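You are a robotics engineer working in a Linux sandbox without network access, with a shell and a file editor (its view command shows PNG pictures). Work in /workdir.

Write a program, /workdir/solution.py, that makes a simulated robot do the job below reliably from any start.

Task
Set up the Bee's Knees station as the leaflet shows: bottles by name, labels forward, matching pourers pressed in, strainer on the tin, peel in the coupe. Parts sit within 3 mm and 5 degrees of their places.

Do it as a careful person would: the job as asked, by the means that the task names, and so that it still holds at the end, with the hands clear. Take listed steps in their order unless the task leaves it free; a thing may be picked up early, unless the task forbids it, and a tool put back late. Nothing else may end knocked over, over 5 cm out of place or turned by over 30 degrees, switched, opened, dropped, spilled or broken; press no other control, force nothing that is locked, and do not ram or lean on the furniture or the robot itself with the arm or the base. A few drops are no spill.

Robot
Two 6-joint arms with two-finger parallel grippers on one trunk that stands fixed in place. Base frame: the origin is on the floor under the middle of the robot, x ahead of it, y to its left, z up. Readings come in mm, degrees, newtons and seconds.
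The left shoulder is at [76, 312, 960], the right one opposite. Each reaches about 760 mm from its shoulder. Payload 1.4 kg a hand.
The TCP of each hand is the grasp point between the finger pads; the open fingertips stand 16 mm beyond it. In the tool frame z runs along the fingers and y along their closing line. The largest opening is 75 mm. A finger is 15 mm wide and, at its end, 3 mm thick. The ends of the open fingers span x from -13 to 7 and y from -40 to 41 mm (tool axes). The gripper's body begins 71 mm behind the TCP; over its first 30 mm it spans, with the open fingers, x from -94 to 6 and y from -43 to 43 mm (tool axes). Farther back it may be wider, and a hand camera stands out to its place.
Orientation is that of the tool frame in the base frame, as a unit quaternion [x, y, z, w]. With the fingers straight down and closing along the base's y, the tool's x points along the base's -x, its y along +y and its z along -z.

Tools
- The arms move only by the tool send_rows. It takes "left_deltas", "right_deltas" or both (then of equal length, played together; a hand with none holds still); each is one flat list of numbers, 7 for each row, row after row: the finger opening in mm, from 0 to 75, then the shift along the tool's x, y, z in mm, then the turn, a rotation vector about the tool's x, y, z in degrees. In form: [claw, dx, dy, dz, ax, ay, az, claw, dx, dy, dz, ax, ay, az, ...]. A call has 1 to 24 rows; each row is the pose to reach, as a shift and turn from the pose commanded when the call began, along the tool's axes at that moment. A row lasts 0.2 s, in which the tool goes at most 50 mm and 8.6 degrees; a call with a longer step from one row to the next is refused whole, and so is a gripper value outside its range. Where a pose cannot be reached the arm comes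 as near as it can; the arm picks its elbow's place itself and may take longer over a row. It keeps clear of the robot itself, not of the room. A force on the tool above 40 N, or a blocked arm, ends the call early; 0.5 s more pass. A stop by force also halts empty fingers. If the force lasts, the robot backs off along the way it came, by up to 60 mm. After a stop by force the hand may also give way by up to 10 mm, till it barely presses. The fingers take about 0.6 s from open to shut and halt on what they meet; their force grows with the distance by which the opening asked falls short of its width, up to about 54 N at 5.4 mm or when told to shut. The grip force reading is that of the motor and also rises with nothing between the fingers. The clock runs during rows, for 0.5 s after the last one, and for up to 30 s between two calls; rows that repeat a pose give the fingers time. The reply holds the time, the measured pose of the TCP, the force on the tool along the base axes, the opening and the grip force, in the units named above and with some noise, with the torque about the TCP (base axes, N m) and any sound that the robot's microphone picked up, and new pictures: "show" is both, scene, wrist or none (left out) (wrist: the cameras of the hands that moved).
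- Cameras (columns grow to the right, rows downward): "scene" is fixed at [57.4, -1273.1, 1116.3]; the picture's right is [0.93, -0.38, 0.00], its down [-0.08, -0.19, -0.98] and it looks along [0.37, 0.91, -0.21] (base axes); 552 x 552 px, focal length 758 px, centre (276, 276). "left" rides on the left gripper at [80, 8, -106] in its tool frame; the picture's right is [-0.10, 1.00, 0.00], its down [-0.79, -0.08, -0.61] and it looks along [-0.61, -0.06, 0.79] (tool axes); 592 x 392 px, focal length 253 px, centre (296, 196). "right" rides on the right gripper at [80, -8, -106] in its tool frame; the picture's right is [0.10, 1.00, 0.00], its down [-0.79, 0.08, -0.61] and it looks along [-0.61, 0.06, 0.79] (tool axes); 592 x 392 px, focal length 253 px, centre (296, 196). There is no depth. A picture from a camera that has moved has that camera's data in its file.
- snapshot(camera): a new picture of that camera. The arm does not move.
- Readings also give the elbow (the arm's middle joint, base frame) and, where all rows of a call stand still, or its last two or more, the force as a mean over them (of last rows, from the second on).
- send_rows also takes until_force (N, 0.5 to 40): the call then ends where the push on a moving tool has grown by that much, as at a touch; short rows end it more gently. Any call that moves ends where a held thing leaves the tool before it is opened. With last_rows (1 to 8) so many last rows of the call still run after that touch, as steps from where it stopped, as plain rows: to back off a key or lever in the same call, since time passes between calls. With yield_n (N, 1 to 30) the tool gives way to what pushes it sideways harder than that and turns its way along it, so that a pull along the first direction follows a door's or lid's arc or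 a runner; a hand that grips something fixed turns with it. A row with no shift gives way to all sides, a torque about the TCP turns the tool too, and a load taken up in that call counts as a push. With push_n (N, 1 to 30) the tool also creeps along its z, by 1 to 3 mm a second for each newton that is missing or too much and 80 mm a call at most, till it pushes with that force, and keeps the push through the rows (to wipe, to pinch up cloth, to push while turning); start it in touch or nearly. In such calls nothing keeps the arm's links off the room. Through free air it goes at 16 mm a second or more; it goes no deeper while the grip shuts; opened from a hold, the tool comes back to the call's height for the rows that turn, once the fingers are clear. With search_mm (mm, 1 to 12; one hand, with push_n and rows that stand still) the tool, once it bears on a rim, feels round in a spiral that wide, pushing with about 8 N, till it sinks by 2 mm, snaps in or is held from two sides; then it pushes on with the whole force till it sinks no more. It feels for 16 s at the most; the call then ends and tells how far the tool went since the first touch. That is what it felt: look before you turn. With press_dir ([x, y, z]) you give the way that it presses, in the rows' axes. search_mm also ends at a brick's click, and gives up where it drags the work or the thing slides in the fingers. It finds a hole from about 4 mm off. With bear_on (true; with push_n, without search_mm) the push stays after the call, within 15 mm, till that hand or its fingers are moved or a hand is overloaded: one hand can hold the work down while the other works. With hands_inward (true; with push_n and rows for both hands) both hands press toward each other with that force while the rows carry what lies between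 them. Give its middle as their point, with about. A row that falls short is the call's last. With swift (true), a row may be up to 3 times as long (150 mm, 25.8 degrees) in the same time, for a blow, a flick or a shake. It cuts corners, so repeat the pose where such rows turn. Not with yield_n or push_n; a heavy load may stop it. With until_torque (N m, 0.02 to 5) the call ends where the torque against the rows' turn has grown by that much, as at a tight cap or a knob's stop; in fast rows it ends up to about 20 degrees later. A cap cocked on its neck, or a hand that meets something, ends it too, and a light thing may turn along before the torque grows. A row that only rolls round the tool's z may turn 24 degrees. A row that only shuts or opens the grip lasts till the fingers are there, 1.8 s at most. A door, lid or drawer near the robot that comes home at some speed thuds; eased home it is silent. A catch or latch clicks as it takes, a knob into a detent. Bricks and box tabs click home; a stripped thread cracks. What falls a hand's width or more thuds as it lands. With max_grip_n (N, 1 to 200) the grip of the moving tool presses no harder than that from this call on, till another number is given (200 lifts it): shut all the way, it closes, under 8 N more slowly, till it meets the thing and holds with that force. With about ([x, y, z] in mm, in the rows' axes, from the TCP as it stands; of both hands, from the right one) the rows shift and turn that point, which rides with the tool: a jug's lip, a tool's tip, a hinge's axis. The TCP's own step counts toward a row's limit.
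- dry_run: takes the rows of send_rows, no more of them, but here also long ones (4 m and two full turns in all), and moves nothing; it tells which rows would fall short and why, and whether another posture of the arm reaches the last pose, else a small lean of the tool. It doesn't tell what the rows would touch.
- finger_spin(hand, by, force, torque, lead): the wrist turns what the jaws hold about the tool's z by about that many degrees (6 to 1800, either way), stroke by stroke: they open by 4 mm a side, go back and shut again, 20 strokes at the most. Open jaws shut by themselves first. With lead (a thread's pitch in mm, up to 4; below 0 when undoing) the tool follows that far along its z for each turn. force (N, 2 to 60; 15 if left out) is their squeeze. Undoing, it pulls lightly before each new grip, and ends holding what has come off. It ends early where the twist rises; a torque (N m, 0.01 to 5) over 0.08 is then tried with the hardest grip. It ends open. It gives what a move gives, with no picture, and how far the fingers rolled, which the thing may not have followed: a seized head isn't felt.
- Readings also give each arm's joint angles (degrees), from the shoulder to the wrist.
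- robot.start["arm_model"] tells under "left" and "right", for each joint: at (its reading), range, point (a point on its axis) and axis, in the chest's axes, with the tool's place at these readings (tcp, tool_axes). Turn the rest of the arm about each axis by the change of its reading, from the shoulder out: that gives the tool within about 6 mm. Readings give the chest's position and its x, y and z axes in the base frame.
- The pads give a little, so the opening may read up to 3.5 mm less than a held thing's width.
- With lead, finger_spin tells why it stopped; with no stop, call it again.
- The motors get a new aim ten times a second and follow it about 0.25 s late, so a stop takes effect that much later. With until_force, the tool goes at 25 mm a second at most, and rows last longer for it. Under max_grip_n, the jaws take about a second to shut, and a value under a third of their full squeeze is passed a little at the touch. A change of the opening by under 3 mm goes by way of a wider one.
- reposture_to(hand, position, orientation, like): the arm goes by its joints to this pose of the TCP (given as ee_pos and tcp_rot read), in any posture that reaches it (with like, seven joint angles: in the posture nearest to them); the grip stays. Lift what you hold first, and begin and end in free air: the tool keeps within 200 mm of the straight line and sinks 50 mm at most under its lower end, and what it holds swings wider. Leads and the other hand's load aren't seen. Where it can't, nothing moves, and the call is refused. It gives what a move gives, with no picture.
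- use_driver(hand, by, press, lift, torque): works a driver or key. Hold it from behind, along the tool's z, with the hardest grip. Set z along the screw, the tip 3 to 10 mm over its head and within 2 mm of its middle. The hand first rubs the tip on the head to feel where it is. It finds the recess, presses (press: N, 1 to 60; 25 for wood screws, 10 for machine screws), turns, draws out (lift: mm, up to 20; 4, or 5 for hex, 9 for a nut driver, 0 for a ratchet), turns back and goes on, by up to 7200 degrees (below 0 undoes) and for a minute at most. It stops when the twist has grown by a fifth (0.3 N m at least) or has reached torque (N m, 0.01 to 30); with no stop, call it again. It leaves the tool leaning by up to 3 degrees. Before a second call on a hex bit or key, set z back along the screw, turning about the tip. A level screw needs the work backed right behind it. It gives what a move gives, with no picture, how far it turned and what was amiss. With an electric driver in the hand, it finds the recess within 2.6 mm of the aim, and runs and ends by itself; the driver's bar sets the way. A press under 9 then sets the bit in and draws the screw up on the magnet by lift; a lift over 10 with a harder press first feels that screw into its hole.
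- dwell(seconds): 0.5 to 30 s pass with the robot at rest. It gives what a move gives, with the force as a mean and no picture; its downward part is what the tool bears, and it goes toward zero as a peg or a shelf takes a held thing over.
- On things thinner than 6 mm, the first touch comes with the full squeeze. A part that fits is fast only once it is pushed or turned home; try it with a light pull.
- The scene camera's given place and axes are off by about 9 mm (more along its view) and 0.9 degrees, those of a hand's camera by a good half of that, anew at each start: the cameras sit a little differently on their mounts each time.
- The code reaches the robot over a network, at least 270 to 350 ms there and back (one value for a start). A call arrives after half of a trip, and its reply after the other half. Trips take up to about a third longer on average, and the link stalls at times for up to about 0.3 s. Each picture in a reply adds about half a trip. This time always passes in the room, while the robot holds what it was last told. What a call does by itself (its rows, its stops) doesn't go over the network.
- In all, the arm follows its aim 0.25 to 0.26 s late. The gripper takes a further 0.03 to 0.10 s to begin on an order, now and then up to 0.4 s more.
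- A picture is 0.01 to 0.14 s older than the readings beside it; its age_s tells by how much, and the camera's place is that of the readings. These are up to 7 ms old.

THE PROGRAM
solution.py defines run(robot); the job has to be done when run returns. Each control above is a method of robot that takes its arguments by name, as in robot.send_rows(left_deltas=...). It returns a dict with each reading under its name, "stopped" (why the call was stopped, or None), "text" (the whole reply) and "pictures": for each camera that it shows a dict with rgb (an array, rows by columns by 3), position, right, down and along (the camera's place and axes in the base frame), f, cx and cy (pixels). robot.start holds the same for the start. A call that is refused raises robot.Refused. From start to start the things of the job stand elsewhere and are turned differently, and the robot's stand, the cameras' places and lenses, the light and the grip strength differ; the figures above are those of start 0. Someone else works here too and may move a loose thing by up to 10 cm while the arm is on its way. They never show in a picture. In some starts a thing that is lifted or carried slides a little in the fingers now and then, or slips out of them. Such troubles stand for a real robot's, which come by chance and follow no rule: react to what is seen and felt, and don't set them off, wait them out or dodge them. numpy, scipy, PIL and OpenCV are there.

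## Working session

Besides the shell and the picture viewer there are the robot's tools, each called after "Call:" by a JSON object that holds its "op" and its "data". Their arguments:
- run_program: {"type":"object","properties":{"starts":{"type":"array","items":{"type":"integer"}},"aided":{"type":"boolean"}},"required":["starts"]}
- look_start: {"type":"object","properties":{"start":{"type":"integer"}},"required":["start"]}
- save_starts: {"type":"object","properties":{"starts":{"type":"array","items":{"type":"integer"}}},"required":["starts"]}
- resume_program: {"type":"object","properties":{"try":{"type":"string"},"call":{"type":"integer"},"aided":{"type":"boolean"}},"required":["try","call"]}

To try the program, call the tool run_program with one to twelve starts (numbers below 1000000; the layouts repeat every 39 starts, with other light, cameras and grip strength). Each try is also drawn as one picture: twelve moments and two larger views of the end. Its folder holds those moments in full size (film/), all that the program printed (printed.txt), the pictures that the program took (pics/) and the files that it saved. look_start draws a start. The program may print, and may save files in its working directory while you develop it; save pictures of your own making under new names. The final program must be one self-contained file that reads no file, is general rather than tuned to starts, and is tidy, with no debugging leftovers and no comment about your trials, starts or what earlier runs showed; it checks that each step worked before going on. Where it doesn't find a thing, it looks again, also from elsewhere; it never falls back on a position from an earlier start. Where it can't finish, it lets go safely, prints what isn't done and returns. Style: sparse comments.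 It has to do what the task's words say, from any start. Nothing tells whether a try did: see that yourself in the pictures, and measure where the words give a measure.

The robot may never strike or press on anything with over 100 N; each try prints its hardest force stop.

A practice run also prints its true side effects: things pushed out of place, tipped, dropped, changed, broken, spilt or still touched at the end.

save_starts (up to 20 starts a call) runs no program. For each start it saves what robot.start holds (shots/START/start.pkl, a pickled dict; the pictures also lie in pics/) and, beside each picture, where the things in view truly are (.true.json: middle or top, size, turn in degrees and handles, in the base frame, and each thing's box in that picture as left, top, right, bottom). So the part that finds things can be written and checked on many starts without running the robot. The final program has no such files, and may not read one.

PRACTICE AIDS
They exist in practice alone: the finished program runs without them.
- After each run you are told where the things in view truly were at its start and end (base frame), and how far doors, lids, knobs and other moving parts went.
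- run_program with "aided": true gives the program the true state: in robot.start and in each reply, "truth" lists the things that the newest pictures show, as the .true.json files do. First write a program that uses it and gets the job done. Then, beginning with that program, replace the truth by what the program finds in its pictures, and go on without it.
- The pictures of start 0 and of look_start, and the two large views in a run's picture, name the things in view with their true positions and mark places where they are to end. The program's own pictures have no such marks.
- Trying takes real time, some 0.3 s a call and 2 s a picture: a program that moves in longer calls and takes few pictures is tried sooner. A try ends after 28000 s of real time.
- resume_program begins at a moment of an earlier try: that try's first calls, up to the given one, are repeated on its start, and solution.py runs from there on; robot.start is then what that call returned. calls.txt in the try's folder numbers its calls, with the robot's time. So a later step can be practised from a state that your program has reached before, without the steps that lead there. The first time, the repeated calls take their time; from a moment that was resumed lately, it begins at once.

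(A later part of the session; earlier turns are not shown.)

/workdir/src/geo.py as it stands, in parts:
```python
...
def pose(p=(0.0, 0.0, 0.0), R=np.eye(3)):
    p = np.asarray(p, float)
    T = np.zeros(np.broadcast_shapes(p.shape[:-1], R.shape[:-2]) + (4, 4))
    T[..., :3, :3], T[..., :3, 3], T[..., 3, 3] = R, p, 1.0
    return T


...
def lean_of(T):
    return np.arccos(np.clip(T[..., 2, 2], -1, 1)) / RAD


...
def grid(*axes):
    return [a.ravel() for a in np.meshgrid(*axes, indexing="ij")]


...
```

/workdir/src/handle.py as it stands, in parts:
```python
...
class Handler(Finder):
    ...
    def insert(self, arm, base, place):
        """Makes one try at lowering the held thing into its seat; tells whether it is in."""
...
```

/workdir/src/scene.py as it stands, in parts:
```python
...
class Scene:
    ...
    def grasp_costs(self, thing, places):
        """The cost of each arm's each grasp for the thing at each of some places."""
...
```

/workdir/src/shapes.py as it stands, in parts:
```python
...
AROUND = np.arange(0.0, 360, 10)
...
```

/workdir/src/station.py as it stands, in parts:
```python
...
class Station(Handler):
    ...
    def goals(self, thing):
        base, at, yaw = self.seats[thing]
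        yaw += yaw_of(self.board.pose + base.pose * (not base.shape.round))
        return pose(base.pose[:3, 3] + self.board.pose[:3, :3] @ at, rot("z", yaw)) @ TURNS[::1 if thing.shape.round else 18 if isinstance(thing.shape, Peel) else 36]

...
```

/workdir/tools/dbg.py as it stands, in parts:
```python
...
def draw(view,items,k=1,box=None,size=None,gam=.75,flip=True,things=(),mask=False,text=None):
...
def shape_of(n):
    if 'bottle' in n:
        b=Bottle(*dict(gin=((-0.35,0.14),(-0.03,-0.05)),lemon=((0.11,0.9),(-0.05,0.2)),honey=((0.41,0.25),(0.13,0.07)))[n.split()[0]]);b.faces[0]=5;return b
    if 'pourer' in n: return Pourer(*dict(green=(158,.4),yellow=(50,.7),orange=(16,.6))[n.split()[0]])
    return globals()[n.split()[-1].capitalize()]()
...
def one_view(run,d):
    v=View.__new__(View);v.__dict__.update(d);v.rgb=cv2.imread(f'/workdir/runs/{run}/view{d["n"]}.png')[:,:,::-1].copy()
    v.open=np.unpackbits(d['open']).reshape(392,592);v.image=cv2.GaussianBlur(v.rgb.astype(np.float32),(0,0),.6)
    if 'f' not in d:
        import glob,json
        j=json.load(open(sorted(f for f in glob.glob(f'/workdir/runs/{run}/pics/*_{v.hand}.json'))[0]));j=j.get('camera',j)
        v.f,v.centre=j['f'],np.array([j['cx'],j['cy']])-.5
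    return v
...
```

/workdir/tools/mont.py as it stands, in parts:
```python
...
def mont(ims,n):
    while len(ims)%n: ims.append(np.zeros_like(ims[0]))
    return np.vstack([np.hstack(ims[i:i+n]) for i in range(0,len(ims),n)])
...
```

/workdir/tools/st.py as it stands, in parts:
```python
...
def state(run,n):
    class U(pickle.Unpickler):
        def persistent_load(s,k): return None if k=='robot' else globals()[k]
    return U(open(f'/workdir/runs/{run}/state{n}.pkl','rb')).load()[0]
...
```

```bash
cd /workdir && cat src/find.py src/dev.py src/devnote.py; cat tools/st.py tools/ev.py tools/cases.py tools/vw.py tools/trk.py tools/nt.sh tools/dbg.py tools/ed.py
```

```text
from watch import *
# ---------------------------------------------------------------- finding things

CELL = 2.5


def outline_votes(views, corner, size, z):
    """Edges that the views see in a level plane, as complex numbers of twice their normal's angle."""
    votes, count = 0.0, 2.0
    for view in views:
        image, seen = (view.from_above(a, corner - CELL / 4, CELL / 2, 2 * size, z) for a in (view.image, view.open))
        gx, gy = (cv2.Sobel(image, -1, k, 1 - k, scale=1 / 8) for k in (0, 1))
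        xx, yy, xy = (cv2.transform(a * b, np.ones((1, 3))) for a, b in ((gx, gx), (gy, gy), (gx, gy)))
        votes += cv2.resize(np.dstack([xx - yy, 2 * xy]) * (seen / (xx + yy + 50))[..., None], size[::-1])
        count += seen[::2, ::2]
    return cv2.GaussianBlur(votes, (0, 0), 0.6) @ (1, 1j) / np.sqrt(count)


def peaks(score, count):
    tops = np.argwhere((score == ndimage.maximum_filter(score, 9)) & (score > 0))
    return [tuple(top) for top in tops[np.argsort(-score[tuple(tops.T)])[:count]]]


def outline_guesses(shape, views, corner, size, level):
    P, _, out = shape.outline
    votes = np.fft.fft2(outline_votes(views, corner, size, level + P[0, 2]))
    yaws = np.arange(0, shape.period, 6) if np.ptp(norm(P)) > 1 else [0]
    scores = []
    for yaw in yaws:
        stamp, cells = np.zeros(votes.shape, complex), np.int32(np.round(P @ rot("z", yaw).T / CELL))
        np.add.at(stamp, (cells[:, 0], cells[:, 1]), np.exp(2j * (bearing(out) + yaw) * RAD))
        scores.append(np.fft.ifft2(votes * np.fft.fft2(stamp).conj()).real)
    best = np.argmax(scores, 0)
    return [pose([*corner + CELL * np.array(at), level], rot("z", yaws[best[at]])) for at in peaks(np.max(scores, 0), 40)]


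def colour_guesses(shape, views, corner, size, level):
    (wanted, full), blur, zs, score = shape.colour, shape.half[1] / 3, level + np.arange(12, 45, 5), 0.0
    for view in views:
        hue, saturation, value = cv2.split(cv2.cvtColor(view.image / 255, cv2.COLOR_RGB2HSV))
        like = np.exp(-((hue - wanted) * full ** 2 / 4.5) ** 4) * (saturation > 0.62 * full) * (value > 0.12)
        blob = (cv2.GaussianBlur(like, (0, 0), blur) - cv2.blur(like, (int(16 * blur),) * 2) - 0.12) * view.open
        score += np.dstack([view.from_above(blob, corner, CELL, size, z) for z in zs])
    return [pose(np.r_[corner + (CELL * i, CELL * j), zs[k]] - shape.spot) for i, j, k in peaks(score - 0.2, 40)]


def tint(view, T, patch, ground, things):
    """The colour of a patch against that of another, as log ratios of red to green and of green to blue."""
    logs = []
    for points in (apply(T, patch), apply(T, ground)):
        seen = view.shows(points, things)
        if seen.mean() < 0.6:
            return None
        logs.append(np.log(np.median(view.colours(points[seen]), 0) + 5))
    return np.diff(logs[1] - logs[0])


def tumbled(n):
    """Turns that tip a thing evenly every way, as far as onto its side."""
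    k, spin = grid(np.arange(n), np.arange(0, 360, 90))
    return rot("z", k * 137.5) @ rot("y", np.arccos(0.97 - 1.2 * k / n) / RAD) @ rot("z", spin)


class Finder(Watch):
    """Finds the things with the hand cameras and keeps track of them."""
    SURE, DOUBT = 0.31, 0.18

    def best_views(self, thing, T, views, count=4):
        skin, others = apply(T, thing.shape.skin()[::2]), self.known(thing)
        worth = np.array([v.shows(skin, others).mean() ** 2 / norm(v.pose[:3, 3] - skin.mean(0)) for v in views])
        return [views[i] for i in np.argsort(-worth)[:count] if worth[i] > 0.2 * worth.max()]

    def vacant(self, thing, T):
        core = apply(T, [thing.shape.middle, (0, 0, 6)] if thing.shape.outline else [thing.shape.spot])
        return self.over_table(core).all() and self.gaps(core, 0.0, self.known(thing), TABLE).min() > 2

    def trials(self, thing, guess, views):
        """Fits from a guess, for the ways in which the thing may be turned there."""
        shape, others = thing.shape, self.known(thing)
        if shape.outline:
            turn = 0 if shape.round else 12 if isinstance(shape, Bottle) else 4
            for yaw in (0, 30, 60) if isinstance(shape, Bottle) else (0,):
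                yield Fit(shape, guess @ pose(R=rot("z", yaw)), spread(3, 3, 0.7, 0.3, 0.3, turn), views, others)
            return
        spot, shifts = pose(shape.spot), RNG.normal(size=(150, 6)) * (2, 2, 3, 0, 0, 0)
        ways = [(rot("z", np.arange(0, shape.period, 30)), (1.5, 1.5, 15), 2)]
        ways += [(tumbled(70), (12, 12, 12), 6)] if isinstance(shape, Pourer) else []
        for turns, sigmas, count in ways:
            poses = guess @ spot @ pose(R=turns) @ inv(spot)
            traces = ([Trace(view, shape, T, np.zeros((6, 6)), (), 14) for view in views[:3]] for T in poses)
            scores = [np.max(sum(t.agreement(shifts, 1.5) for t in group if len(t.weight))) for group in traces]
            for T in poses[np.argsort(scores)[::-1][:count]]:
                L = lever(T[:3, 3] - apply(T, shape.spot))
                cov = L @ spread(2.5, 2.5, 4, *sigmas) @ L.T
                fit = Fit(shape, Fit(shape, T, cov, views, others).pose, cov, views, others)
                yield fit
                if fit.quality > 0.42 and fit.completeness() > 0.2:
                    return

    def close_views(self, arm, thing, T):
        """Views of a thing at T from different sides."""
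        points, views = apply(T, thing.shape.skin()[::2]), []

        def dislike(toward, q):
            used = unit(np.array([view.pose[:3, 3] for view in views] + [-1e4 * UP]) - points.mean(0))
            return 1.5 * np.maximum((1 - toward[:, 2]) / (1 - thing.shape.steep), 1) - distance.cdist(toward, used).min(1).clip(0, 0.9)

        for _ in range(3):
            views.append(self.register(arm, self.look_at(arm, points, 170, dislike, [thing])))
        return views

    def nearest_arm(self, point):
        arm = self.arms[int(point[1] < 0)]
        self.park(self.other(arm))
        return arm

    def search(self, thing, views, centre, reach, level=TABLE, count=1):
        """Fits of a thing that stands at a level within reach of a centre. Doubtful ones get a closer look."""
        area = centre[:2] - reach, np.int32(np.multiply(reach, 2 / CELL))
        guesses = (outline_guesses if thing.shape.outline else colour_guesses)(thing.shape, views, *area, level)
        fits = []
        for guess in [T for T in guesses if self.vacant(thing, T)][:count + 4]:
            if len(fits) == count or any(norm(offset(guess, f.pose)[:3]) < 45 for f in fits):
                continue
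            for again in (False, True):
                fit = max(self.trials(thing, guess, self.best_views(thing, guess, views)), key=lambda f: f.evidence)
                note("  search", thing.name, fit.pose[:3, 3], yaw_of(fit.pose), lean_of(fit.pose), "q", fit.quality, fit.completeness(), fit.evidence, fit.seen, len(fit.traces))
                if fit.quality > self.SURE and fit.completeness() > self.DOUBT and len(fit.traces) > 2:
                    fits.append(fit)
                    break
                if again or fit.quality + fit.completeness() < 2.2 * self.DOUBT:
                    break
                views += self.close_views(self.nearest_arm(guess[:3, 3]), thing, fit.pose)
        return fits

    def find_leaflet(self, views):
        leaflet = self.things["leaflet"]
        guesses = self.board.pose @ pose(np.column_stack(grid(np.arange(-120, 121, 60), 230, 0)))
        fits = [Fit(leaflet.shape, T, spread(15, 25, 0.5, 0.2, 0.2, 4), views, [self.board]) for T in guesses]
        fit = max(fits, key=lambda f: f.evidence)
        note("  leaflet", [(round(f.evidence), round(f.quality, 2)) for f in fits])
        if fit.quality < 0.4:
            raise Trouble("the leaflet is not to be seen")
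        leaflet.pose = fit.pose

    def read_label(self, thing, views):
        """Weighs which face of a bottle bears its label, and turns the bottle's frame to suit."""
        shape, others = thing.shape, self.known(thing)
        band, paper = (np.column_stack(grid(np.arange(-14, 15, 4), -shape.FACE, z)) for z in ((59, 62, 66, 70), (34, 40, 46, 52)))
        for k, view in itertools.product(range(4), views):
            T = thing.pose @ TURNS[9 * k]
            if unit(apply(inv(T), view.pose[:3, 3]) - band.mean(0))[1] < -0.25:
                seen = tint(view, T, band, paper, others)
                if seen is not None:
                    shape.faces[k] += np.clip((norm(seen) - norm(seen - shape.ink)) / norm(shape.ink) * 2 + 0.4, -1, 2)
        k = shape.faces.argmax()
        thing.pose, shape.faces = thing.pose @ TURNS[9 * k], np.roll(shape.faces, -k).clip(-3, 4)

    def seek_label(self, arm, thing):
        """Looks at more faces of a bottle till the label is seen or only one face is left for it."""
        for _ in range(4):
            faces = thing.shape.faces
            normals = -(thing.pose @ TURNS[::9])[faces > -1.5, :3, 1]
            note("  faces", faces)
            if faces[0] > 2 or len(normals) < 2:
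                return
            shot = self.look_at(arm, apply(thing.pose, ring(26, 52)[0]), 200,
                                lambda toward, q: -6 * (toward @ normals.T).clip(0.2, 0.6).sum(1), [thing])
            self.read_label(thing, [self.register(arm, shot)])

    def name_bottles(self, bottles, fits, views):
        liquid, table = np.vstack([ring(8, z, 8)[0] for z in (10, 25, 40)]), ring(55, 0)[0]
        misfit = np.zeros((len(fits), len(bottles)))
        for row, fit in zip(misfit, fits):
            tints = [t for t in (tint(trace.view, fit.pose, liquid, table, self.known()) for trace in fit.traces) if t is not None]
            row += [norm(np.mean(tints, 0) - b.shape.liquid) if tints else 0.1 for b in bottles]
        note("  bottles", misfit.round(2).tolist())
        for i, j in zip(*linear_sum_assignment(misfit)):
            bottles[j].pose = fits[i].pose
        for bottle in bottles:
            if bottle.pose is not None:
                self.read_label(bottle, views)

    def find(self, things, views, *where):
        bottles = [t for t in things if isinstance(t.shape, Bottle)]
        for thing in things:
            if thing not in bottles:
                thing.pose = next((fit.pose for fit in self.search(thing, views, *where)), None)
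        if bottles:
            for bottle in bottles:
                bottle.shape.faces[:] = 0
            self.name_bottles(bottles, self.search(bottles[0], views, *where, count=len(bottles)), views)

    def missing(self):
        return [thing for thing in self.things.values() if thing.pose is None]

    def survey(self):
        """Looks over the table on both sides of the board till nothing is missing."""
        views, frame = [], self.things["leaflet"].pose
        for _ in range(3):
            for arm in self.arms[::-1]:
                cells = grid(-np.arange(150, 460, 60) * SIDE[arm.hand], np.arange(-360, 61, 60), (10, 150))
                cells = apply(frame, np.column_stack(cells))
                views = views[-20:] + self.scan(arm, cells[self.gaps(cells, 0.0, self.known(), 0.0) > 15], 7)
            self.find(self.missing(), views, apply(frame, (0, -170, 0)), (320, 600))
            if not self.missing():
                self.floor = TABLE
                return
        raise Trouble(f"the {self.missing()[0].name} is not to be found")

    def refind(self, thing, levels):
        """Looks for a thing round the place where it was, then all over the table."""
        before, centre = thing.pose, thing.middle()
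        self.keep_off(thing)
        cells = np.column_stack(grid(*np.arange(-105, 106, 42) + centre[:2, None], TABLE + thing.shape.half[2] * np.array([0.5, 2])))
        views = self.scan(self.nearest_arm(centre), cells[self.gaps(cells, 0.0, self.known(), 0.0) > 0], 6)
        try:
            thing.pose = None
            for level in levels:
                if thing.pose is None:
                    self.find([thing], views, centre, (190, 190), level)
            if thing.pose is None:
                self.survey()
        finally:
            if thing.pose is None:
                thing.pose = before
        note("  refound", thing.name, offset(before, thing.pose))
# development helpers: logging of views, truth and notes
import pickle,time,os,sys,traceback
import devnote
class Spy:
    def __init__(s,robot):
        s.r=robot;s.start=robot.start;s.Refused=robot.Refused;s.n=0;s.truth={};s.calls=[];s.see(robot.start)
    def see(s,r):
        for t in r.get('truth') or []: s.truth[t['name']]=dict(t,n=s.n)
        for h in ('left','right'): devnote.FORCE[h]=r.get(h+'_wrist_force')
        for p in (r.get('pictures') or {}).values(): p['n']=s.n;p['truth']=dict(s.truth)
    def __getattr__(s,k):
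        def f(**kw):
            r=getattr(s.r,k)(**kw);s.n+=1;s.see(r)
            s.calls.append((s.n,k,kw,{a:b for a,b in r.items() if a not in('pictures','text')}))
            odd={a:b for a,b in r.items() if a not in s.start and 'mean force' not in a and 'joints allow' not in a and a not in('text','truth','stopped','taken','stops so far')}
            if odd or r.get('stopped'): note('  REPLY',s.n,r.get('stopped'),odd)
            return r
        return f
VIEWS=[];JOINTS=[]
def _patch():
    old=Watch.register
    def register(self,arm,shot):
        picture=shot.picture;devnote.OUT[0].write('%d'%picture['n'])
        v=old(self,arm,shot);cv2.imwrite('view%d.png'%picture['n'],v.rgb[:,:,::-1]);v.n=picture['n'];v.hand=arm.hand
        VIEWS[:]=[d for d in VIEWS if d['n']!=v.n]
        VIEWS.append(dict(n=v.n,f=v.f,centre=v.centre,hand=arm.hand,pose=v.pose,cov=v.cov,spheres=v.spheres,open=np.packbits(v.open),shot=tuple(shot[:6]),truth=picture['truth'],on_board=v.on_board,
            est={t.name:t.pose for t in self.known()},held=[a.held and a.held.name for a in self.arms],tools=[a.tool() for a in self.arms],widths=[a.width for a in self.arms]))
        return v
    Watch.register=register
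    old_read=Arm.read
    def read(self,reply):
        old_read(self,reply);JOINTS.append([self.robot.n,self.hand,self.q,self.command,self.load])
    Arm.read=read
    old_send=Arm.send
    def send(self,*a,**k):
        try: return old_send(self,*a,**k)
        finally: JOINTS[-1][3]=self.command
    Arm.send=send
    old_bring=Station.bring
    def bring(self,thing,*a):
        note('CHECKPOINT',checkpoint(self),thing.name)
        if STOP and thing.name==STOP: raise SystemError('stop')
        return old_bring(self,thing,*a)
    Station.bring=bring
    old_init=Scene.__init__
    def init(self,*a): old_init(self,*a);LIVE.append(self)
    Scene.__init__=init
LIVE=[]
def checkpoint(st):
    spy=st.arms[0].robot
    class P(pickle.Pickler):
        def persistent_id(s,o): return 'robot' if o is spy else o.__name__ if isinstance(o,type) and globals().get(o.__name__) is o else None
    P(open('state%d.pkl'%spy.n,'wb')).dump((st,spy.truth));return spy.n
RESUME=STOP=None
def resume(spy):
    run,n=RESUME
    class U(pickle.Unpickler):
        def persistent_load(s,k): return spy if k=='robot' else globals()[k]
    st,spy.truth=U(open(f'/workdir/runs/{run}/state{n}.pkl','rb')).load();spy.n=n;LIVE.append(st)
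    for t in st.things.values(): t.shape.skin_points=None
    for a in st.arms:
        for k,v in dict(sounds='',near=None,grasp=None,source=None).items(): a.__dict__.setdefault(k,v)
    for t in st.things.values():
        for k,v in Thing('',None).__dict__.items(): t.__dict__.setdefault(k,v)
        if isinstance(t.shape,Board): t.shape=Board()
    if 'done' not in st.__dict__:
        todo=st.__dict__.pop('todo');st.hazards={};st.done=[st.things[n] for n in st.ORDER if n not in todo]
        st.seats={st.things[n]:(st.things[st.seats[n][0]],*st.seats[n][1:]) for n in st.ORDER}
        for t in st.done: t.fast='pourer' in t.name
    after_resume(st)
def after_resume(st): st.carry_on();st.withdraw()
_patch()
def run(robot):
    devnote.OUT[0]=open('notes.txt','w');spy=Spy(robot);t0=time.time()
    try: resume(spy) if RESUME else main(spy)
    except Exception:
        note('CRASH',[(f.name,f.lineno) for f in traceback.extract_tb(sys.exc_info()[2])],repr(sys.exc_info()[1]));LIVE and note('END',checkpoint(LIVE[0]));print(traceback.format_exc()[-90:])
    else: LIVE and note('END',checkpoint(LIVE[0]))
    pickle.dump((VIEWS,spy.calls),open('log.pkl','wb'))
    pickle.dump(JOINTS,open('joints.pkl','wb'))
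    print('real',round(time.time()-t0),'cpu',round(time.process_time()),'calls',spy.n,'pics',len(VIEWS))
import numpy as _np
_np.set_printoptions(suppress=True,linewidth=200,precision=1)
FORCE={}
OUT=[None]
def note(*a):
    if OUT[0]: print(*[round(float(x),2) if isinstance(x,(float,_np.floating)) else x for x in a],file=OUT[0],flush=True)
import os,sys;os.environ["OPENBLAS_NUM_THREADS"]="1";sys.path.insert(0,'/workdir/tools')
from dbg import *
from station import *
import devnote
def state(run,n):
    class U(pickle.Unpickler):
        def persistent_load(s,k): return None if k=='robot' else globals()[k]
    return U(open(f'/workdir/runs/{run}/state{n}.pkl','rb')).load()[0]
def verbose(): devnote.OUT[0]=sys.stdout
# ev.py runprefix [-v]: one line of events per start
import sys,glob,re,pickle,numpy as np
sys.path.insert(0,'/workdir/tools')
from dbg import *
def short(n): n=n.split();return n[0][:2]+(n[1][0].upper() if len(n)>1 and n[1] in('bottle','pourer') else '')
def final(run):
    try: D,calls=pickle.load(open(run+'/log.pkl','rb'))
    except Exception: return ''
    tr={}
    for c in calls:
        for t in c[3].get('truth') or []: tr[NAMES.get(t['name'])]=t
    if 'board' not in tr: return ''
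    B=true_pose(tr['board']);y=tr['board']['yaw'];o=[]
    G={'strainer':(-95,-50,120,180),'peel':(95,-50,81,0)}
    for x,b,p,t in zip(Board.COLUMNS,('gin','lemon','honey'),('green','yellow','orange'),('tin','jigger','coupe')):
        G[b+' bottle']=x,56,10,0;G[p+' pourer']=x,56,162,0;G[t]=x,-50,10,0
    for n,g in G.items():
        s=shape_of(n);d=apply(true_pose(tr[n]),s.middle)-apply(B@pose(g[:3],rot('z',g[3])),s.middle);a=0 if s.round else wrap(tr[n]['yaw']-y-g[3],180 if n=='peel' else 360)
        if norm(d)>2.2 or abs(a)>2.5 or (n!='peel' and tr[n].get('tilt',0)>1): o.append('%s:%.1f/%d/%d'%(short(n),norm(d),a,tr[n].get('tilt',0)) if norm(d)<30 else short(n)+':-')
    return ' FINAL '+' '.join(o)
for run in sorted(glob.glob(f'/workdir/runs/{sys.argv[1]}*')):
    out=[]
    for l in open(run+'/notes.txt'):
        l=re.sub(r'^\d+','',l).strip();w=None
        if l.startswith('CHECKPOINT'): w='|%s@%s'%(short(l.split(None,2)[2]),l.split()[1])
        elif l.startswith('MOVE'): w=('L' if ' left ' in l else 'R')+str(round(180-float(l.split('] ')[1].split()[0])))
        elif l.startswith(('TROUBLE','again','REFIND','DOUBT','CRASH','SET DOWN','barred')): w='<'+re.sub(r'the |\[.*','',l)[:60 if not l.startswith('CRASH') else 400]+'>' if not l.startswith('CRASH') else l
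        elif l.startswith('FAR'): w='F'
        elif l.startswith('REPLY') and 'snap' not in l and "None {'stops so" not in l: w='<'+l[6:70]+'>'
        if w and (not out or w!=out[-1] or len(w)<5): out.append(w)
    print(run.split('start')[-1]+':',' '.join(out)[:int(sys.argv[2]) if len(sys.argv)>2 else 1100]+final(run))
import sys;sys.path.insert(0,'/workdir/tools')
import os;os.environ["OPENBLAS_NUM_THREADS"]="1"
from refine import *
def cases(runs,key,far=270,nv=4,held=False,minq=.25,shape=None):
    out=[]
    for run in runs:
        D,_=pickle.load(open(f'/workdir/runs/{run}/log.pkl','rb'));D.sort(key=lambda d:d['n'])
        for tk,name in NAMES.items():
            if key not in name or (key=='tin' and name!='tin'): continue
            groups={}
            for i,d in enumerate(D):
                t=d['truth'].get(tk)
                if t and t['n']==d['n'] and name in d['est'] and (held or name not in d['held']):
                    groups.setdefault((tuple(t['centre']),t['yaw'],t['tilt']),[]).append(d)
            for g,ds in groups.items():
                s=shape or shape_of(name);T=ds[-1]['est'][name];mid=apply(T,s.middle);sk=apply(T,s.skin())
                vs=[]
                for d in sorted([d for d in ds if norm(d['pose'][:3,3]-mid)<far],key=lambda d:norm(d['pose'][:3,3]-mid)):
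                    v=one_view(run,d);oth=[Thing(k,shape_of(k),P) for k,P in d['est'].items() if k!=name and k!='board']
                    if v.shows(sk,oth).mean()>.6 and all(norm(unit(v.pose[:3,3]-mid)-unit(u.pose[:3,3]-mid))>.3 for u in vs): vs.append(v);last=oth
                    if len(vs)==nv: break
                if len(vs)>1:
                    f=max((Fit(s,T,spread(2,2,2,1,1,0 if s.round else 4),vs,last) for _ in range(2)),key=lambda f:f.evidence)
                    if f.quality>minq: out.append([s,f.pose,vs,last,(run,name,g,ds[-1]['est']['board']@inv(true_pose(ds[-1]['truth']['station board'])),ds[-1]['truth'][tk])])
    return out
def show(C,size=400,cols=4,n=12,f='a'):
    ims=[draw(v,[(c[0],c[1] if not 1 else polish(c[0],c[1],spread(1,1,1,.01,.01,.01),[nocov(v)])[0])],box='auto',size=size,text=str(v.n),things=c[3]) for c in C for v in c[2]][:n]
    cv2.imwrite(f'/workdir/v/{f}.png',mont(ims,cols))
def nocov(v):
    import copy;u=copy.copy(v);u.cov=v.cov*0;return u
def yawerr(C): print([round(float(wrap(yaw_of(c[1])-yaw_of(c[4][3]@true_pose(c[4][4])),c[0].period)),1) for c in C])
def poserr(C): print(*[(apply(c[1],c[0].middle)-apply(c[4][3]@true_pose(c[4][4]),c[0].middle)).round(1) for c in C])
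# vw.py run thing|- scale n...   (scale 0: crop round the thing)
import sys;sys.path.insert(0,'/workdir/tools')
from dbg import *
run,name,k=sys.argv[1],sys.argv[2],float(sys.argv[3]);V,calls=load_run(run);ims=[]
for a in sys.argv[4:]:
    n,*m=map(int,a.split(':'));v=[v for v in V if v.n>=n][0];e=[u for u in V if u.n>=(m or [n])[0]][0].est
    items=[(shape_of(t),e[t]) for w in name.split(',') for t in e if w in t]
    ims.append(draw(v,items,k=k,text=str(v.n)) if k else draw(v,items,box='auto',size=400,text=str(v.n)))
cv2.imwrite('/workdir/v/a.png',mont(ims,min(len(ims),2 if k>.8 else 3 if k else 4)))
# trk.py run thing from to : estimate (at each picture) against truth
import sys;sys.path.insert(0,'/workdir/tools')
from dbg import *
run,name,a,b=sys.argv[1:];D,calls=pickle.load(open(f'/workdir/runs/{run}/log.pkl','rb'));D.sort(key=lambda d:d['n'])
key=[k for k,v in NAMES.items() if name in v][0];name=NAMES[key];s=shape_of(name)
for d in D:
    t=d['truth'].get(key)
    if t and int(a)<=d['n']<=int(b) and t['n']==d['n'] and name in d['est']:
        B=d['est']['board']@inv(true_pose(d['truth']['station board']));U=B@true_pose(t);T=d['est'][name]
        print(d['n'],d['hand'][0],'H'*(name in d['held']),t['centre'],'tilt',t['tilt'],'err',(apply(T,s.middle)-apply(U,s.middle)).round(1),0 if s.round else round(wrap(yaw_of(T)-yaw_of(U),s.period),1),'lean',round(lean_of(T),1))
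#!/bin/bash
# nt.sh run from-pattern nlines [extra exclusion]
sed -n "/$2/,\$p" /workdir/runs/$1/notes.txt | grep -v "route \(left\|right\) 24\|None {.stops so far\|board 0.0${4:+\\|$4}" | sed -e 's/  */ /g; s/\[ /[/g; s/ \]/]/g; s/ push 0.0//; s/-0\. /0 /g; s/ 0\. / 0 /g' | cut -c1-200 | head -${3:-80}
import sys,pickle,time
sys.path.insert(0,'/workdir/src');sys.path.insert(0,'/workdir/tools')
from body import *
from mont import mont
np.set_printoptions(suppress=True,linewidth=200,precision=2)
def meas(r,h): return pose(r[h+'_ee_pos'],Rot.from_quat(r[h+'_tcp_rot']).as_matrix())
def draw(view,items,k=1,box=None,size=None,gam=.75,flip=True,things=(),mask=False,text=None):
    "items: (shape,T)"
    if box=='auto':
        s,T=items[0];uv=view.project(apply(T,np.stack(grid(*zip(*s.bounds)),1)));c=(uv.min(0)+uv.max(0))/2;h=min((uv.max(0)-uv.min(0)).max()/2+3,260)
        box=(c[0]-h,c[1]-h);k=size/2/h;W=H=size
    else: box=(0,0);W,H=int(592*k),int(392*k)
    M=np.array([[k,0,-k*box[0]],[0,k,-k*box[1]]],float)
    if flip: M=-M+[[0,0,W-1],[0,0,H-1]]
    src=(255*(view.rgb[:,:,::-1]/255.)**gam).astype(np.uint8)
    if mask: src[...,2][view.open==0]|=64
    im=cv2.warpAffine(src,M,(W,H),flags=cv2.INTER_CUBIC)
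    for s,T in items:
        t=Trace(view,s,T,np.zeros((6,6)),[o for o in things if o.shape is not s],4)
        if not len(t.weight): continue
        at,tr=t.match(np.zeros(6),.5)
        for u,w in zip(t.uv,tr/t.weight):
            p=np.int32(np.round(M@np.r_[u,1]))
            cv2.rectangle(im,tuple(p),tuple(p+(k>1.6)),(0,255,0) if w>.3 else (0,0,255),-1)
    if text: cv2.putText(im,text,(3,12),0,.4,(255,0,255),1)
    return im
def own_hulls(mount,w):
    f=FINGER_HULL+(0,w/2,0)
    return [apply(inv(mount),h) for h in (f,f*(1,-1,1),PALM_HULL)]
NOS=np.zeros((0,4))
NAMES={'station board':'board','gin service bottle':'gin bottle','lemon service bottle':'lemon bottle','honey service bottle':'honey bottle','gold shaking tin':'tin','gold strainer':'strainer','gold jigger':'jigger','service coupe':'coupe','lemon peel curl':'peel','green pourer':'green pourer','yellow pourer':'yellow pourer','orange pourer':'orange pourer','pourer holder':'holder','peel dish':'dish','station leaflet':'leaflet'}
def shape_of(n):
    if 'bottle' in n:
        b=Bottle(*dict(gin=((-0.35,0.14),(-0.03,-0.05)),lemon=((0.11,0.9),(-0.05,0.2)),honey=((0.41,0.25),(0.13,0.07)))[n.split()[0]]);b.faces[0]=5;return b
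    if 'pourer' in n: return Pourer(*dict(green=(158,.4),yellow=(50,.7),orange=(16,.6))[n.split()[0]])
    return globals()[n.split()[-1].capitalize()]()
def true_pose(t):
    n=NAMES.get(t['name'],'leaflet');R=rot('z',t['yaw'])
    off={'pourer':(-1,0,41.5),'strainer':(37,0,6),'peel':(0,0,8)}.get(n.split()[-1],(0,0,t['size'][2]/2))
    return pose(t['centre']-R@off,R)
def load_views(run):
    V,tr=pickle.load(open(f'v/views_{run}.pkl','rb'))
    for v in V: v.image=cv2.GaussianBlur(v.rgb.astype(np.float32),(0,0),.6)
    th={}
    for t in tr:
        n=NAMES.get(t['name']) or ('leaflet' if 'leaflet' in t['name'] and abs(t['centre'][1])<300 else None)
        if n: th[n]=Thing(n,shape_of(n),true_pose(t))
    return V,th

def one_view(run,d):
    v=View.__new__(View);v.__dict__.update(d);v.rgb=cv2.imread(f'/workdir/runs/{run}/view{d["n"]}.png')[:,:,::-1].copy()
    v.open=np.unpackbits(d['open']).reshape(392,592);v.image=cv2.GaussianBlur(v.rgb.astype(np.float32),(0,0),.6)
    if 'f' not in d:
        import glob,json
        j=json.load(open(sorted(f for f in glob.glob(f'/workdir/runs/{run}/pics/*_{v.hand}.json'))[0]));j=j.get('camera',j)
        v.f,v.centre=j['f'],np.array([j['cx'],j['cy']])-.5
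    return v
def load_run(run,a=0,b=1e9):
    "views and true things of a dev run"
    D,calls=pickle.load(open(f'/workdir/runs/{run}/log.pkl','rb'))
    return [one_view(run,d) for d in sorted(D,key=lambda d:d['n']) if a<=d['n']<=b],calls
def true_things(truth):
    return {NAMES[k]:Thing(NAMES[k],shape_of(NAMES[k]),true_pose(t)) for k,t in truth.items() if k in NAMES}
class Ed:
    def __init__(s,m): s.f=m if '/' in m else f'/workdir/src/{m}.py';s.s=open(s.f).read()
    def __enter__(s): return s
    def __call__(s,a,b):
        assert s.s.count(a)==1,(s.s.count(a),a)
        s.s=s.s.replace(a,b)
    def span(s,a,b,new):
        i=s.s.index(a);j=s.s.index(b,i+1) if b else len(s.s);s.s=s.s[:i]+new+s.s[j:]
    def __exit__(s,t,*a):
        if t is None: open(s.f,'w').write(s.s)
```

```bash
cd /workdir && cat > /tmp/a.py <<'E'
import sys;sys.path.insert(0,'/workdir/tools')
from st import *
for s,n in ((15,631),(19,587),(22,609),(26,516),(30,583),(31,589),(10,633)):
    st=state(f'029_start{s}',n);t=st.things['orange pourer']
    t0=time.time()
    c=st.grasp_costs(t,t.pose[None])[0]
    g=st.grasp_costs(t,st.goals(t))[0]
    stops=list(st.stops(t))
    there=np.vstack([st.grasp_costs(t,p) for p,_ in stops])
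    print(s,t.pose[:3,3],'lean',round(lean_of(t.pose)),'axis',t.pose[:3,2],'x',t.pose[:3,0],'start ok',np.isfinite(c).sum(),'goal ok',np.isfinite(g).sum(),'stops',len(stops),'start&stop',np.isfinite(c+there.min(0)).sum(),'stop&goal',np.isfinite(g+there.min(0)).sum(),round(time.time()-t0,1))
    H,Tt=grid(AROUND,(-75,-60,-45,-20,0,15,30,40,50,60,70,80))
    print('   ',[(('LR')[i//len(H)],int(H[i%len(H)]),int(Tt[i%len(H)])) for i in np.flatnonzero(np.isfinite(c))][:30])
E
python /tmp/a.py
```

```text
15 [ 637.69 -285.7   750.35] lean 84 axis [ 0.31 -0.95  0.1 ] x [ 0.25 -0.02 -0.97] start ok 0 goal ok 111 stops 17 start&stop 0 stop&goal 45 0.8
    []
19 [ 551.69 -210.    753.46] lean 91 axis [ 0.84 -0.54 -0.01] x [0.44 0.68 0.59] start ok 0 goal ok 107 stops 14 start&stop 0 stop&goal 49 0.6
    []
22 [ 493.33 -270.96  753.63] lean 88 axis [ 1.   -0.01  0.03] x [0.   0.99 0.17] start ok 0 goal ok 138 stops 19 start&stop 0 stop&goal 77 1.0
    []
26 [ 482.53 -333.89  752.06] lean 86 axis [ 0.02 -1.    0.07] x [0.75 0.06 0.66] start ok 12 goal ok 128 stops 15 start&stop 0 stop&goal 75 2.6
    [('R', 40, -75), ('R', 50, -75), ('R', 50, -60), ('R', 60, -75), ('R', 60, -60), ('R', 220, 70), ('R', 220, 80), ('R', 230, 60), ('R', 230, 70), ('R', 230, 80), ('R', 240, 70), ('R', 240, 80)]
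30 [ 518.33 -296.37  753.81] lean 87 axis [0.17 0.98 0.05] x [-0.67  0.15 -0.73] start ok 0 goal ok 118 stops 19 start&stop 0 stop&goal 66 0.9
    []
31 [ 549.32 -197.01  743.96] lean 48 axis [0.74 0.07 0.67] x [-0.63  0.42  0.65] start ok 1 goal ok 101 stops 13 start&stop 0 stop&goal 45 2.1
    [('R', 220, 80)]
10 [ 511.94 -246.87  744.17] lean 51 axis [0.77 0.06 0.63] x [ 0.63 -0.04 -0.77] start ok 1 goal ok 131 stops 11 start&stop 0 stop&goal 71 2.6
    [('R', 350, 80)]
```

```bash
cd /workdir && cat > /tmp/a.py <<'E'
import sys;sys.path.insert(0,'/workdir/tools')
from st import *
ims=[]
for s,n in ((15,631),(19,587),(22,609),(26,516),(30,583),(31,589),(10,633)):
    run=f'029_start{s}'
    D,_=pickle.load(open(f'/workdir/runs/{run}/log.pkl','rb'));D=[d for d in sorted(D,key=lambda d:d['n']) if d['n']>n]
    v=one_view(run,D[0]);e=D[3]['est']
    ims.append(draw(v,[(shape_of('orange pourer'),e['orange pourer'])],k=.85,text=str(s)))
cv2.imwrite('v/a.png',mont(ims,3))
E
python /tmp/a.py
```

```text
(no output)
```

View /workdir/v/a.png

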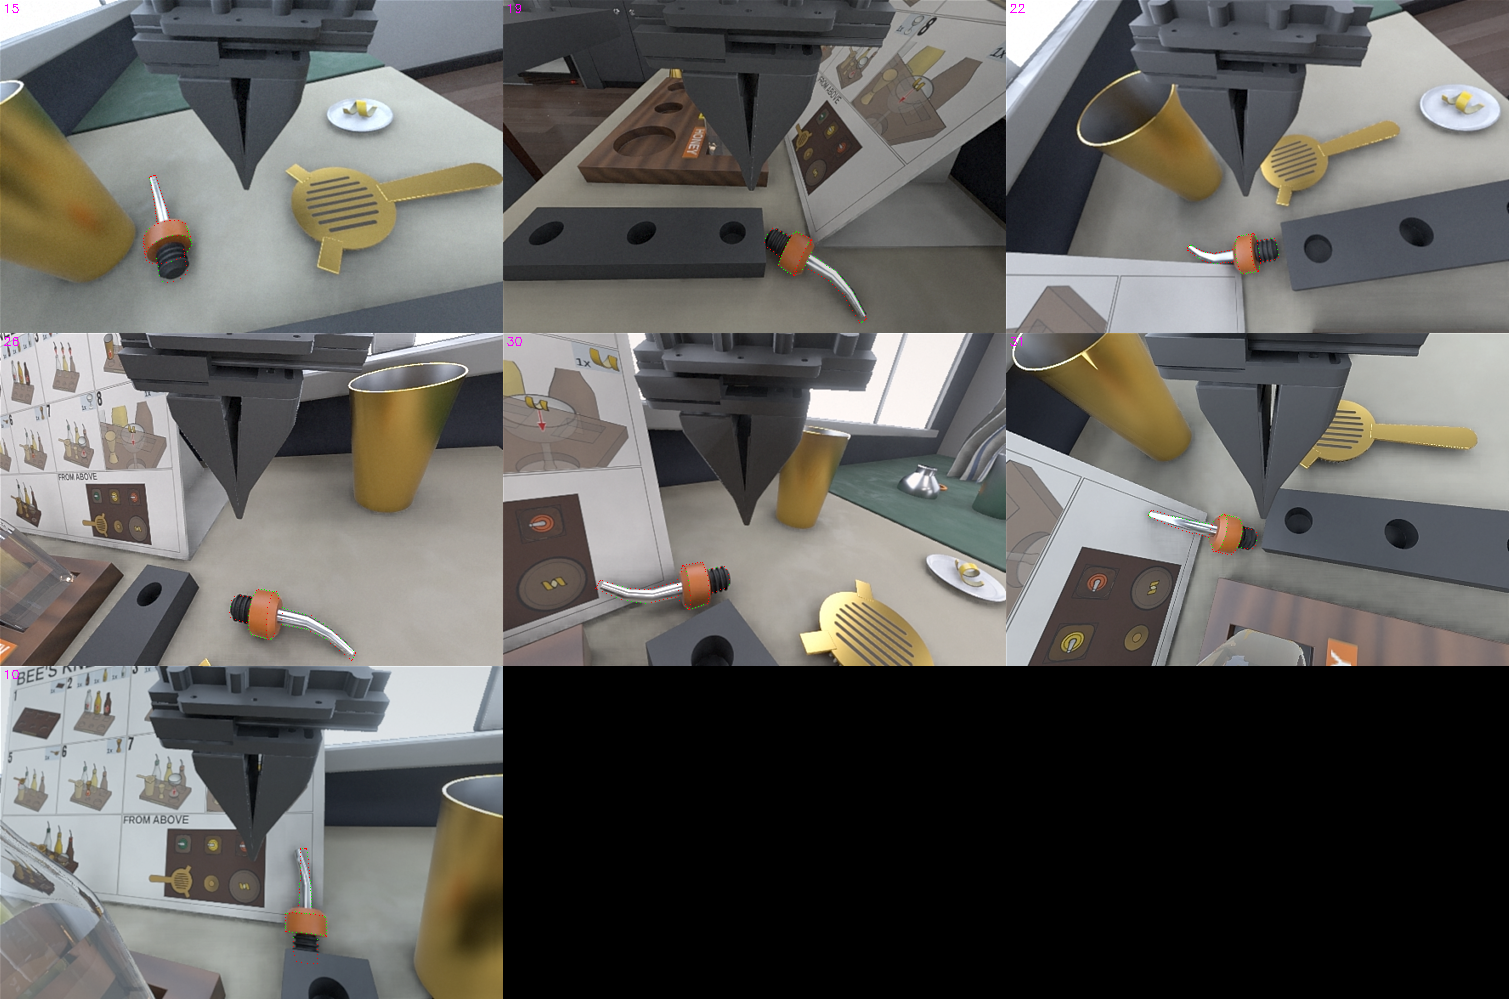

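```bash
cd /workdir && for s in 5 10 14 15 19 21 22 26 30 31; do echo -n "$s: "; grep -B1 "pressed\|pulled" runs/029_start$s/notes.txt | grep "pressed\|pulled" | sed 's/ pressed //; s/ pulled/P/; s/\.0 /:/' | tr '\n' ' ' | cut -c1-330; echo; done; bash tools/nt.sh 029_start5 'CHECKPOINT.*yellow' 75 'look\|pin '
```

```text
5: 3:-0.49 snap 6:-1.64 snap 8:-2.25 snap P 1.89 3:-0.65 snap 6:-1.17 snap 8:-1.58 snap P 0.73 3:-0.26 snap 6:-1.08 snap 8:-1.78 snap P 1.05 

10: 3:0.14  6:-0.98 snap 8:-1.81 snap P 0.68 3:0.83 snap 6:0.22 snap 8:0.01 snap P 1.37 3:0.29 snap 6:-0.31 snap 8:-0.58 snap P 0.73 

14: 3:0.56 snap 6:-0.48 snap 8:-0.68 snap P 1.51 3:0.5 snap 6:0.35 snap 8:0.12 snap P 1.73 3:0.06 snap 6:-0.62 snap 8:-0.94 snap P 0.61 

15: 3:-1.85 snap 6:-2.77 snap 8:-3.5 snap P 1.18 3:1.1 snap 6:-0.32 snap 8:-0.48 snap P 2.12 

19: 3:-0.35 snap 6:-1.33 snap 8:-2.33 snap P 1.05 3:-0.71 snap 6:-1.13 snap 8:-1.36 snap P 1.59 

21: 3:-0.24 snap 6:-0.74 snap 8:-1.77 snap P 1.86 3:-0.8 snap 6:-1.44 snap 8:-1.93 snap P 0.93 3:0.29 snap 6:-0.71 snap 8:-0.98 snap P 0.99 

22: 3:0.04  6:-2.15 snap 8:-2.94 snap P 1.07 3:0.0  6:-1.83 snap 8:-2.65 snap P 0.57 

26: 3:0.35 snap 6:-0.75 snap 8:-1.25 snap P 1.49 3:-0.12 snap 6:-1.53 snap 8:-1.63 snap P 1.31 

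30: 3:-0.38 snap 6:-1.86 snap 8:-2.74 snap P 1.31 3:-0.37  6:-1.02  8:-1.52  10:-2.03  12:-2.73  P 2.72 

31: 3:-0.09 snap 6:-2.11 snap 8:-2.96 snap P 0.84 3:-0.93 snap 6:-1.55 snap 8:-1.79 snap P 0.6 

CHECKPOINT 568 yellow pourer
 refit yellow pourer 260.4 0.51 0.39 [0.6 -0.9 1.1 -0.3 -0.9 -1.3] far 0.99
 refit yellow pourer 258.8 0.52 0.43 [0.3 -0.3 0 -0.3 -0.3 2.4] far 1.01
 in place? yellow pourer [165.9 188.5 160.6 0 0. 85.7]
 plan yellow pourer cost 0.51 0.34 0.17
MOVE yellow pourer right [4.4 -3.7 36.8] 140.0 to [554.9 -106.9 900.7] -94.9
 refit yellow pourer 91.8 0.49 0.45 [1. -0.1 -0.3 0 -0.2 -0.1] far 1.01
 step [373.1 -280.8 816.] miss [-1.1 -4.3 -3. 0 0.3 -0.] lag [-0.5 0.1 0.4 -0.6 0.2 0.5] [0.7, 0.1, 1.7]
 step [377.8 -284.8 799.1] miss [-0.7 -1.3 -0.4 -0.1 0.2 -0.2] lag [-0.6 0.2 0.3 -0.5 0.2 0.5] [0.1, 0.1, 1.6]
 refit yellow pourer 92.2 0.54 0.54 [-0.4 -0.2 0.2 0 -0.1 -0.2] far 1.0
 step [381.6 -288.6 784.2] miss [0.2 0.6 0.1 0 0.1 -0.2] lag [-0.5 0.2 0.1 -0.2 0.2 0.2] [3.2, 1.9, -0.4]
 step [383.7 -290.4 776.7] miss [3.9 1.6 0.5 -0.1 -0.5 0.4] lag [-0.4 0.4 -0.1 -0.5 0.1 0.4] [-1.0, 0.3, 1.2]
 step [383.7 -290.4 776.7] miss [1.6 1.6 1. 0 -0.5 0.3] lag [-0.3 0.3 0 -0.8 0.1 0.4] [-2.7, -0.4, 1.5]
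 step [383.7 -290.4 776.7] miss [-0.8 0.7 0.4 -0.1 0.3 0.1] lag [-0.2 0.3 -0.1 -0.5 0.1 0.4] [0.4, 0.4, 0.2]
 gripped 28.4 29
 step [383.7 -290.4 782.7] miss [2.1 0.6 3. 0 -0.3 -0.3] lag [-0.1 0.1 -0.4 0 0 0.2] [2.1, 1.2, -2.6]
 step [383.7 -290.4 792.7] miss [0.7 0.3 0.7 0 0 -0.4] lag [-0.1 0.1 -0.6 0.3 -0.2 -0.1] [0.0, -1.2, -2.7]
 step [383.7 -290.4 810.7] miss [0.7 0.1 0.7 -0.1 -0.3 -0.1] lag [0 0 -0.5 0.2 -0.3 -0.2] [-1.4, 0.4, -3.4]
 refit yellow pourer 61.6 0.43 0.29 [-0.2 -0.3 0 -0.1 0 0.2] far 1.05
 step [551.4 -110. 962.9] miss [-0.4 1.1 -1.9 -0.1 0.2 0.4] lag [0.1 0.2 -0.1 0.1 0.1 0.1] [5.8, 0.5, 1.8]
 refit lemon bottle 324.2 0.57 0.43 [-0.4 0.5 1. 0 0.1 -0.4] far 1.0
 refit yellow pourer 194.6 0.48 0.44 [-0.6 -1.2 0.5 0.2 -0.8 -3.5] far 1.0
 step [552.2 -108.3 961.4] miss [2.7 -2.3 0.8 -0.2 -0.2 -0.4] lag [-0.1 0.3 -0.5 0.2 -0.1 0.1] [3.7, 1.0, -0.2]
 step [552.2 -108.3 961.4] miss [1.2 -2.1 0 -0.2 -0.1 -0.5] lag [-0.1 0.4 -0.5 0.2 -0.3 0.] [3.6, 2.0, -0.1]
 step [552.2 -108.3 961.4] miss [0.1 0.3 0.3 -0.1 -0.1 0.] lag [-0.1 0.4 -0.6 0.2 -0.3 0.1] [-1.5, -0.1, -1.3]
 step [552.2 -108.3 959.1] miss [-1.9 1.7 -1.2 0.2 0.2 0.3] lag [0 0.3 -0.5 0.4 -0.2 0.1] [4.0, 1.2, 1.4]
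 step [552.2 -108.3 958.4] miss [-1.4 0.9 -1. 0.2 0.2 -0.] lag [0. 0.3 -0.4 0.4 -0.1 -0.] [1.2, 0.5, 1.2]
 step [552.2 -108.3 959.3] miss [-0.5 0.7 0.2 0 0 0.2] lag [0. 0.2 -0.4 0.3 0 0.] [1.1, 0.7, 0.9]
 step [552.2 -108.3 959.1] miss [-0.5 0.7 0.2 0 0 0.2] lag [0.1 0.2 -0.3 0.3 0 0.1] [0.8, -1.0, 0.5]
 step [552.2 -108.3 958.9] miss [-0.2 0.7 0.1 0.2 -0.1 -0.1] lag [0.1 0.1 -0.1 0.1 0.1 0.] [-0.2, -0.2, -0.3]
 step [552.2 -108.3 956.8] miss [0 0.6 -0.9 0.2 -0.1 -0.1] lag [0.1 0 0.1 -0.1 0.1 -0.1] [1.1, -0.8, 1.0]
 step [552.2 -108.3 955.7] miss [0. -0.1 -1.9 0 0. -0.1] lag [0.1 0 0.1 -0.1 0.1 -0.1] [0.5, 0.1, 0.5]
 step [552.2 -108.3 955.6] miss [1. -0.4 1.8 0 -0.3 -0.1] lag [0.1 -0.1 0.2 -0.4 0 -0.2] push 0.3 [2.0, 1.4, 1.6]
 step [552.2 -108.3 949.8] miss [-1. -0.6 -2.1 -0.1 0.2 -0.] lag [0.1 -0.1 0.2 -0.4 0 -0.2] push 0.15 [5.5, 0.0, 2.1]
 step [552.2 -108.3 947.9] miss [-1.3 -0.7 -3.5 -0.1 0.3 -0.] lag [0.1 -0.1 0.2 -0.4 0 -0.2] push 0.15 [1.0, -0.2, 0.6]
 step [552.2 -108.3 947.4] miss [-1.8 -1. -3.6 -0.3 0.7 0.] lag [0.1 -0.1 0.2 -0.4 0 -0.2] push 0.49 [1.4, -0.5, 0.9]
 step [552.2 -108.3 947.1] miss [0.4 0.1 2. 0.2 -0.1 0.] lag [0.1 -0.1 0.2 -0.4 0 -0.2] push 0.94 [2.0, 0.5, 0.5]
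 step [552.2 -108.3 941.1] miss [-0.9 0.1 -1.7 0.2 0 0.1] lag [0.1 -0.1 0.2 -0.4 0 -0.2] push 0.47 [-1.7, -1.0, -0.3]
 step [552.2 -108.3 938.8] miss [-1.3 0.1 0.4 0.2 0.2 0.3] lag [0.1 -0.1 0.2 -0.4 0 -0.2] push 0.47 [-6.4, -1.8, -0.9]
 step [552.2 -108.3 934.4] miss [-1.8 -0.3 -4.3 0 0.6 0.1] lag [0.1 -0.1 0.2 -0.4 0 -0.2] push 0.47 [1.8, 0.6, 2.4]
 step [552.2 -108.3 934.8] miss [-1.8 -0.8 -3.7 0 0.6 0.2] lag [0.1 -0.1 0.2 -0.4 0 -0.2] push 0.91 [2.0, 0.5, 3.4]
 REPLY 635 None {'heard': 'snap'}
 step [552.2 -108.3 934.5] miss [-2.2 0.1 -2.6 0.2 0.9 0.2] lag [0.1 -0.1 0.2 -0.4 0 -0.2] push 1.49 [-6.7, -2.6, -0.6]
 down -0.33
 step [552.2 -108.3 937.1] miss [-2.3 -0.1 0.3 0.3 0.7 0.] lag [0 0 0. 0.1 0.3 -0.2] push 3.0 [-6.6, -1.8, 1.9]
 pressed 3.0 -0.65 snap
 step [552.2 -108.3 936.8] miss [-2.3 0.5 0.5 0.5 0.6 0.1] lag [-0.1 0 0.1 0.3 0.7 -0.3] push 6.0 [0.4, 0.7, 5.5]
 pressed 6.0 -1.17 snap
 step [552.2 -108.3 936.3] miss [-1.8 0.5 0.4 0.6 0.4 0.] lag [-0.2 -0.1 0.2 0.3 1.1 -0.5] push 8.0 [0.1, 0.4, 8.6]
 pressed 8.0 -1.58 snap
 step [552.2 -108.3 937.4] miss [-1.8 -1.1 -0.7 0.2 0.7 -0.2] lag [0 0 0 0 0. 0.] push -2.0 [-5.4, -2.1, -5.2]
 pulled 0.73
 step [553.5 -107.2 938.1] miss [-0.2 0.5 0.1 0.1 0.1 0.] lag [0 0 0 0 0. 0.] [2.9, -0.5, 0.0]
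 step [535.6 -127.6 1013.4] miss [2.3 -3.9 4.5 0.3 -0.3 -0.1] lag [-0.3 0 -0.5 0.3 0.2 0.2] [-1.4, -0.4, -2.9]
 refit yellow pourer 269.4 0.6 0.54 [-1.6 -1.2 -0.5 0 0.7 2.7] far 1.0
 refit yellow pourer 270.4 0.6 0.55 [0. -0.2 0 -0.2 0 0.3] far 1.0
 in place? yellow pourer [-0.2 0.6 -0.1 0 0. -3.4]
CHECKPOINT 655 orange pourer
 refit orange pourer 297.2 0.45 0.43 [-0.4 -0.2 0.4 -0.1 -1.1 5.] far 1.0
 refit orange pourer 297.2 0.45 0.44 [0.1 0.1 -0.1 0.2 -0.1 -0.5] far 1.0
 in place? orange pourer [-159.8 165.2 161.8 0 0 -166.4]
 plan orange pourer cost inf inf inf
 plan orange pourer cost inf inf inf
 plan orange pourer cost inf inf inf
 plan orange pourer cost inf inf inf
 plan orange pourer cost inf inf inf
TROUBLE no grasp takes the orange pourer to its place
 refit orange pourer 292.4 0.44 0.42 [0.9 0.1 0.5 0.1 -1.2 2.7] far 0.99
 refit orange pourer 288.4 0.43 0.41 [0.2 0 -0.1 0 -0.1 -1.3] far 1.01
 in place? orange pourer [-159.9 165.2 161.4 0 0 -167.9]
 plan orange pourer cost inf inf inf
 plan orange pourer cost 7.31 1.6 5.71
 refit tin 280.4 0.55 0.46 [-0.6 0.2 0.5 0.1 -0.3 0.] far 1.0
 refit tin 280.4 0.55 0.46 [0.2 0 0 0 -0.2 -0.] far 1.0
 plan tin cost 0.73 0.68 0.05
```

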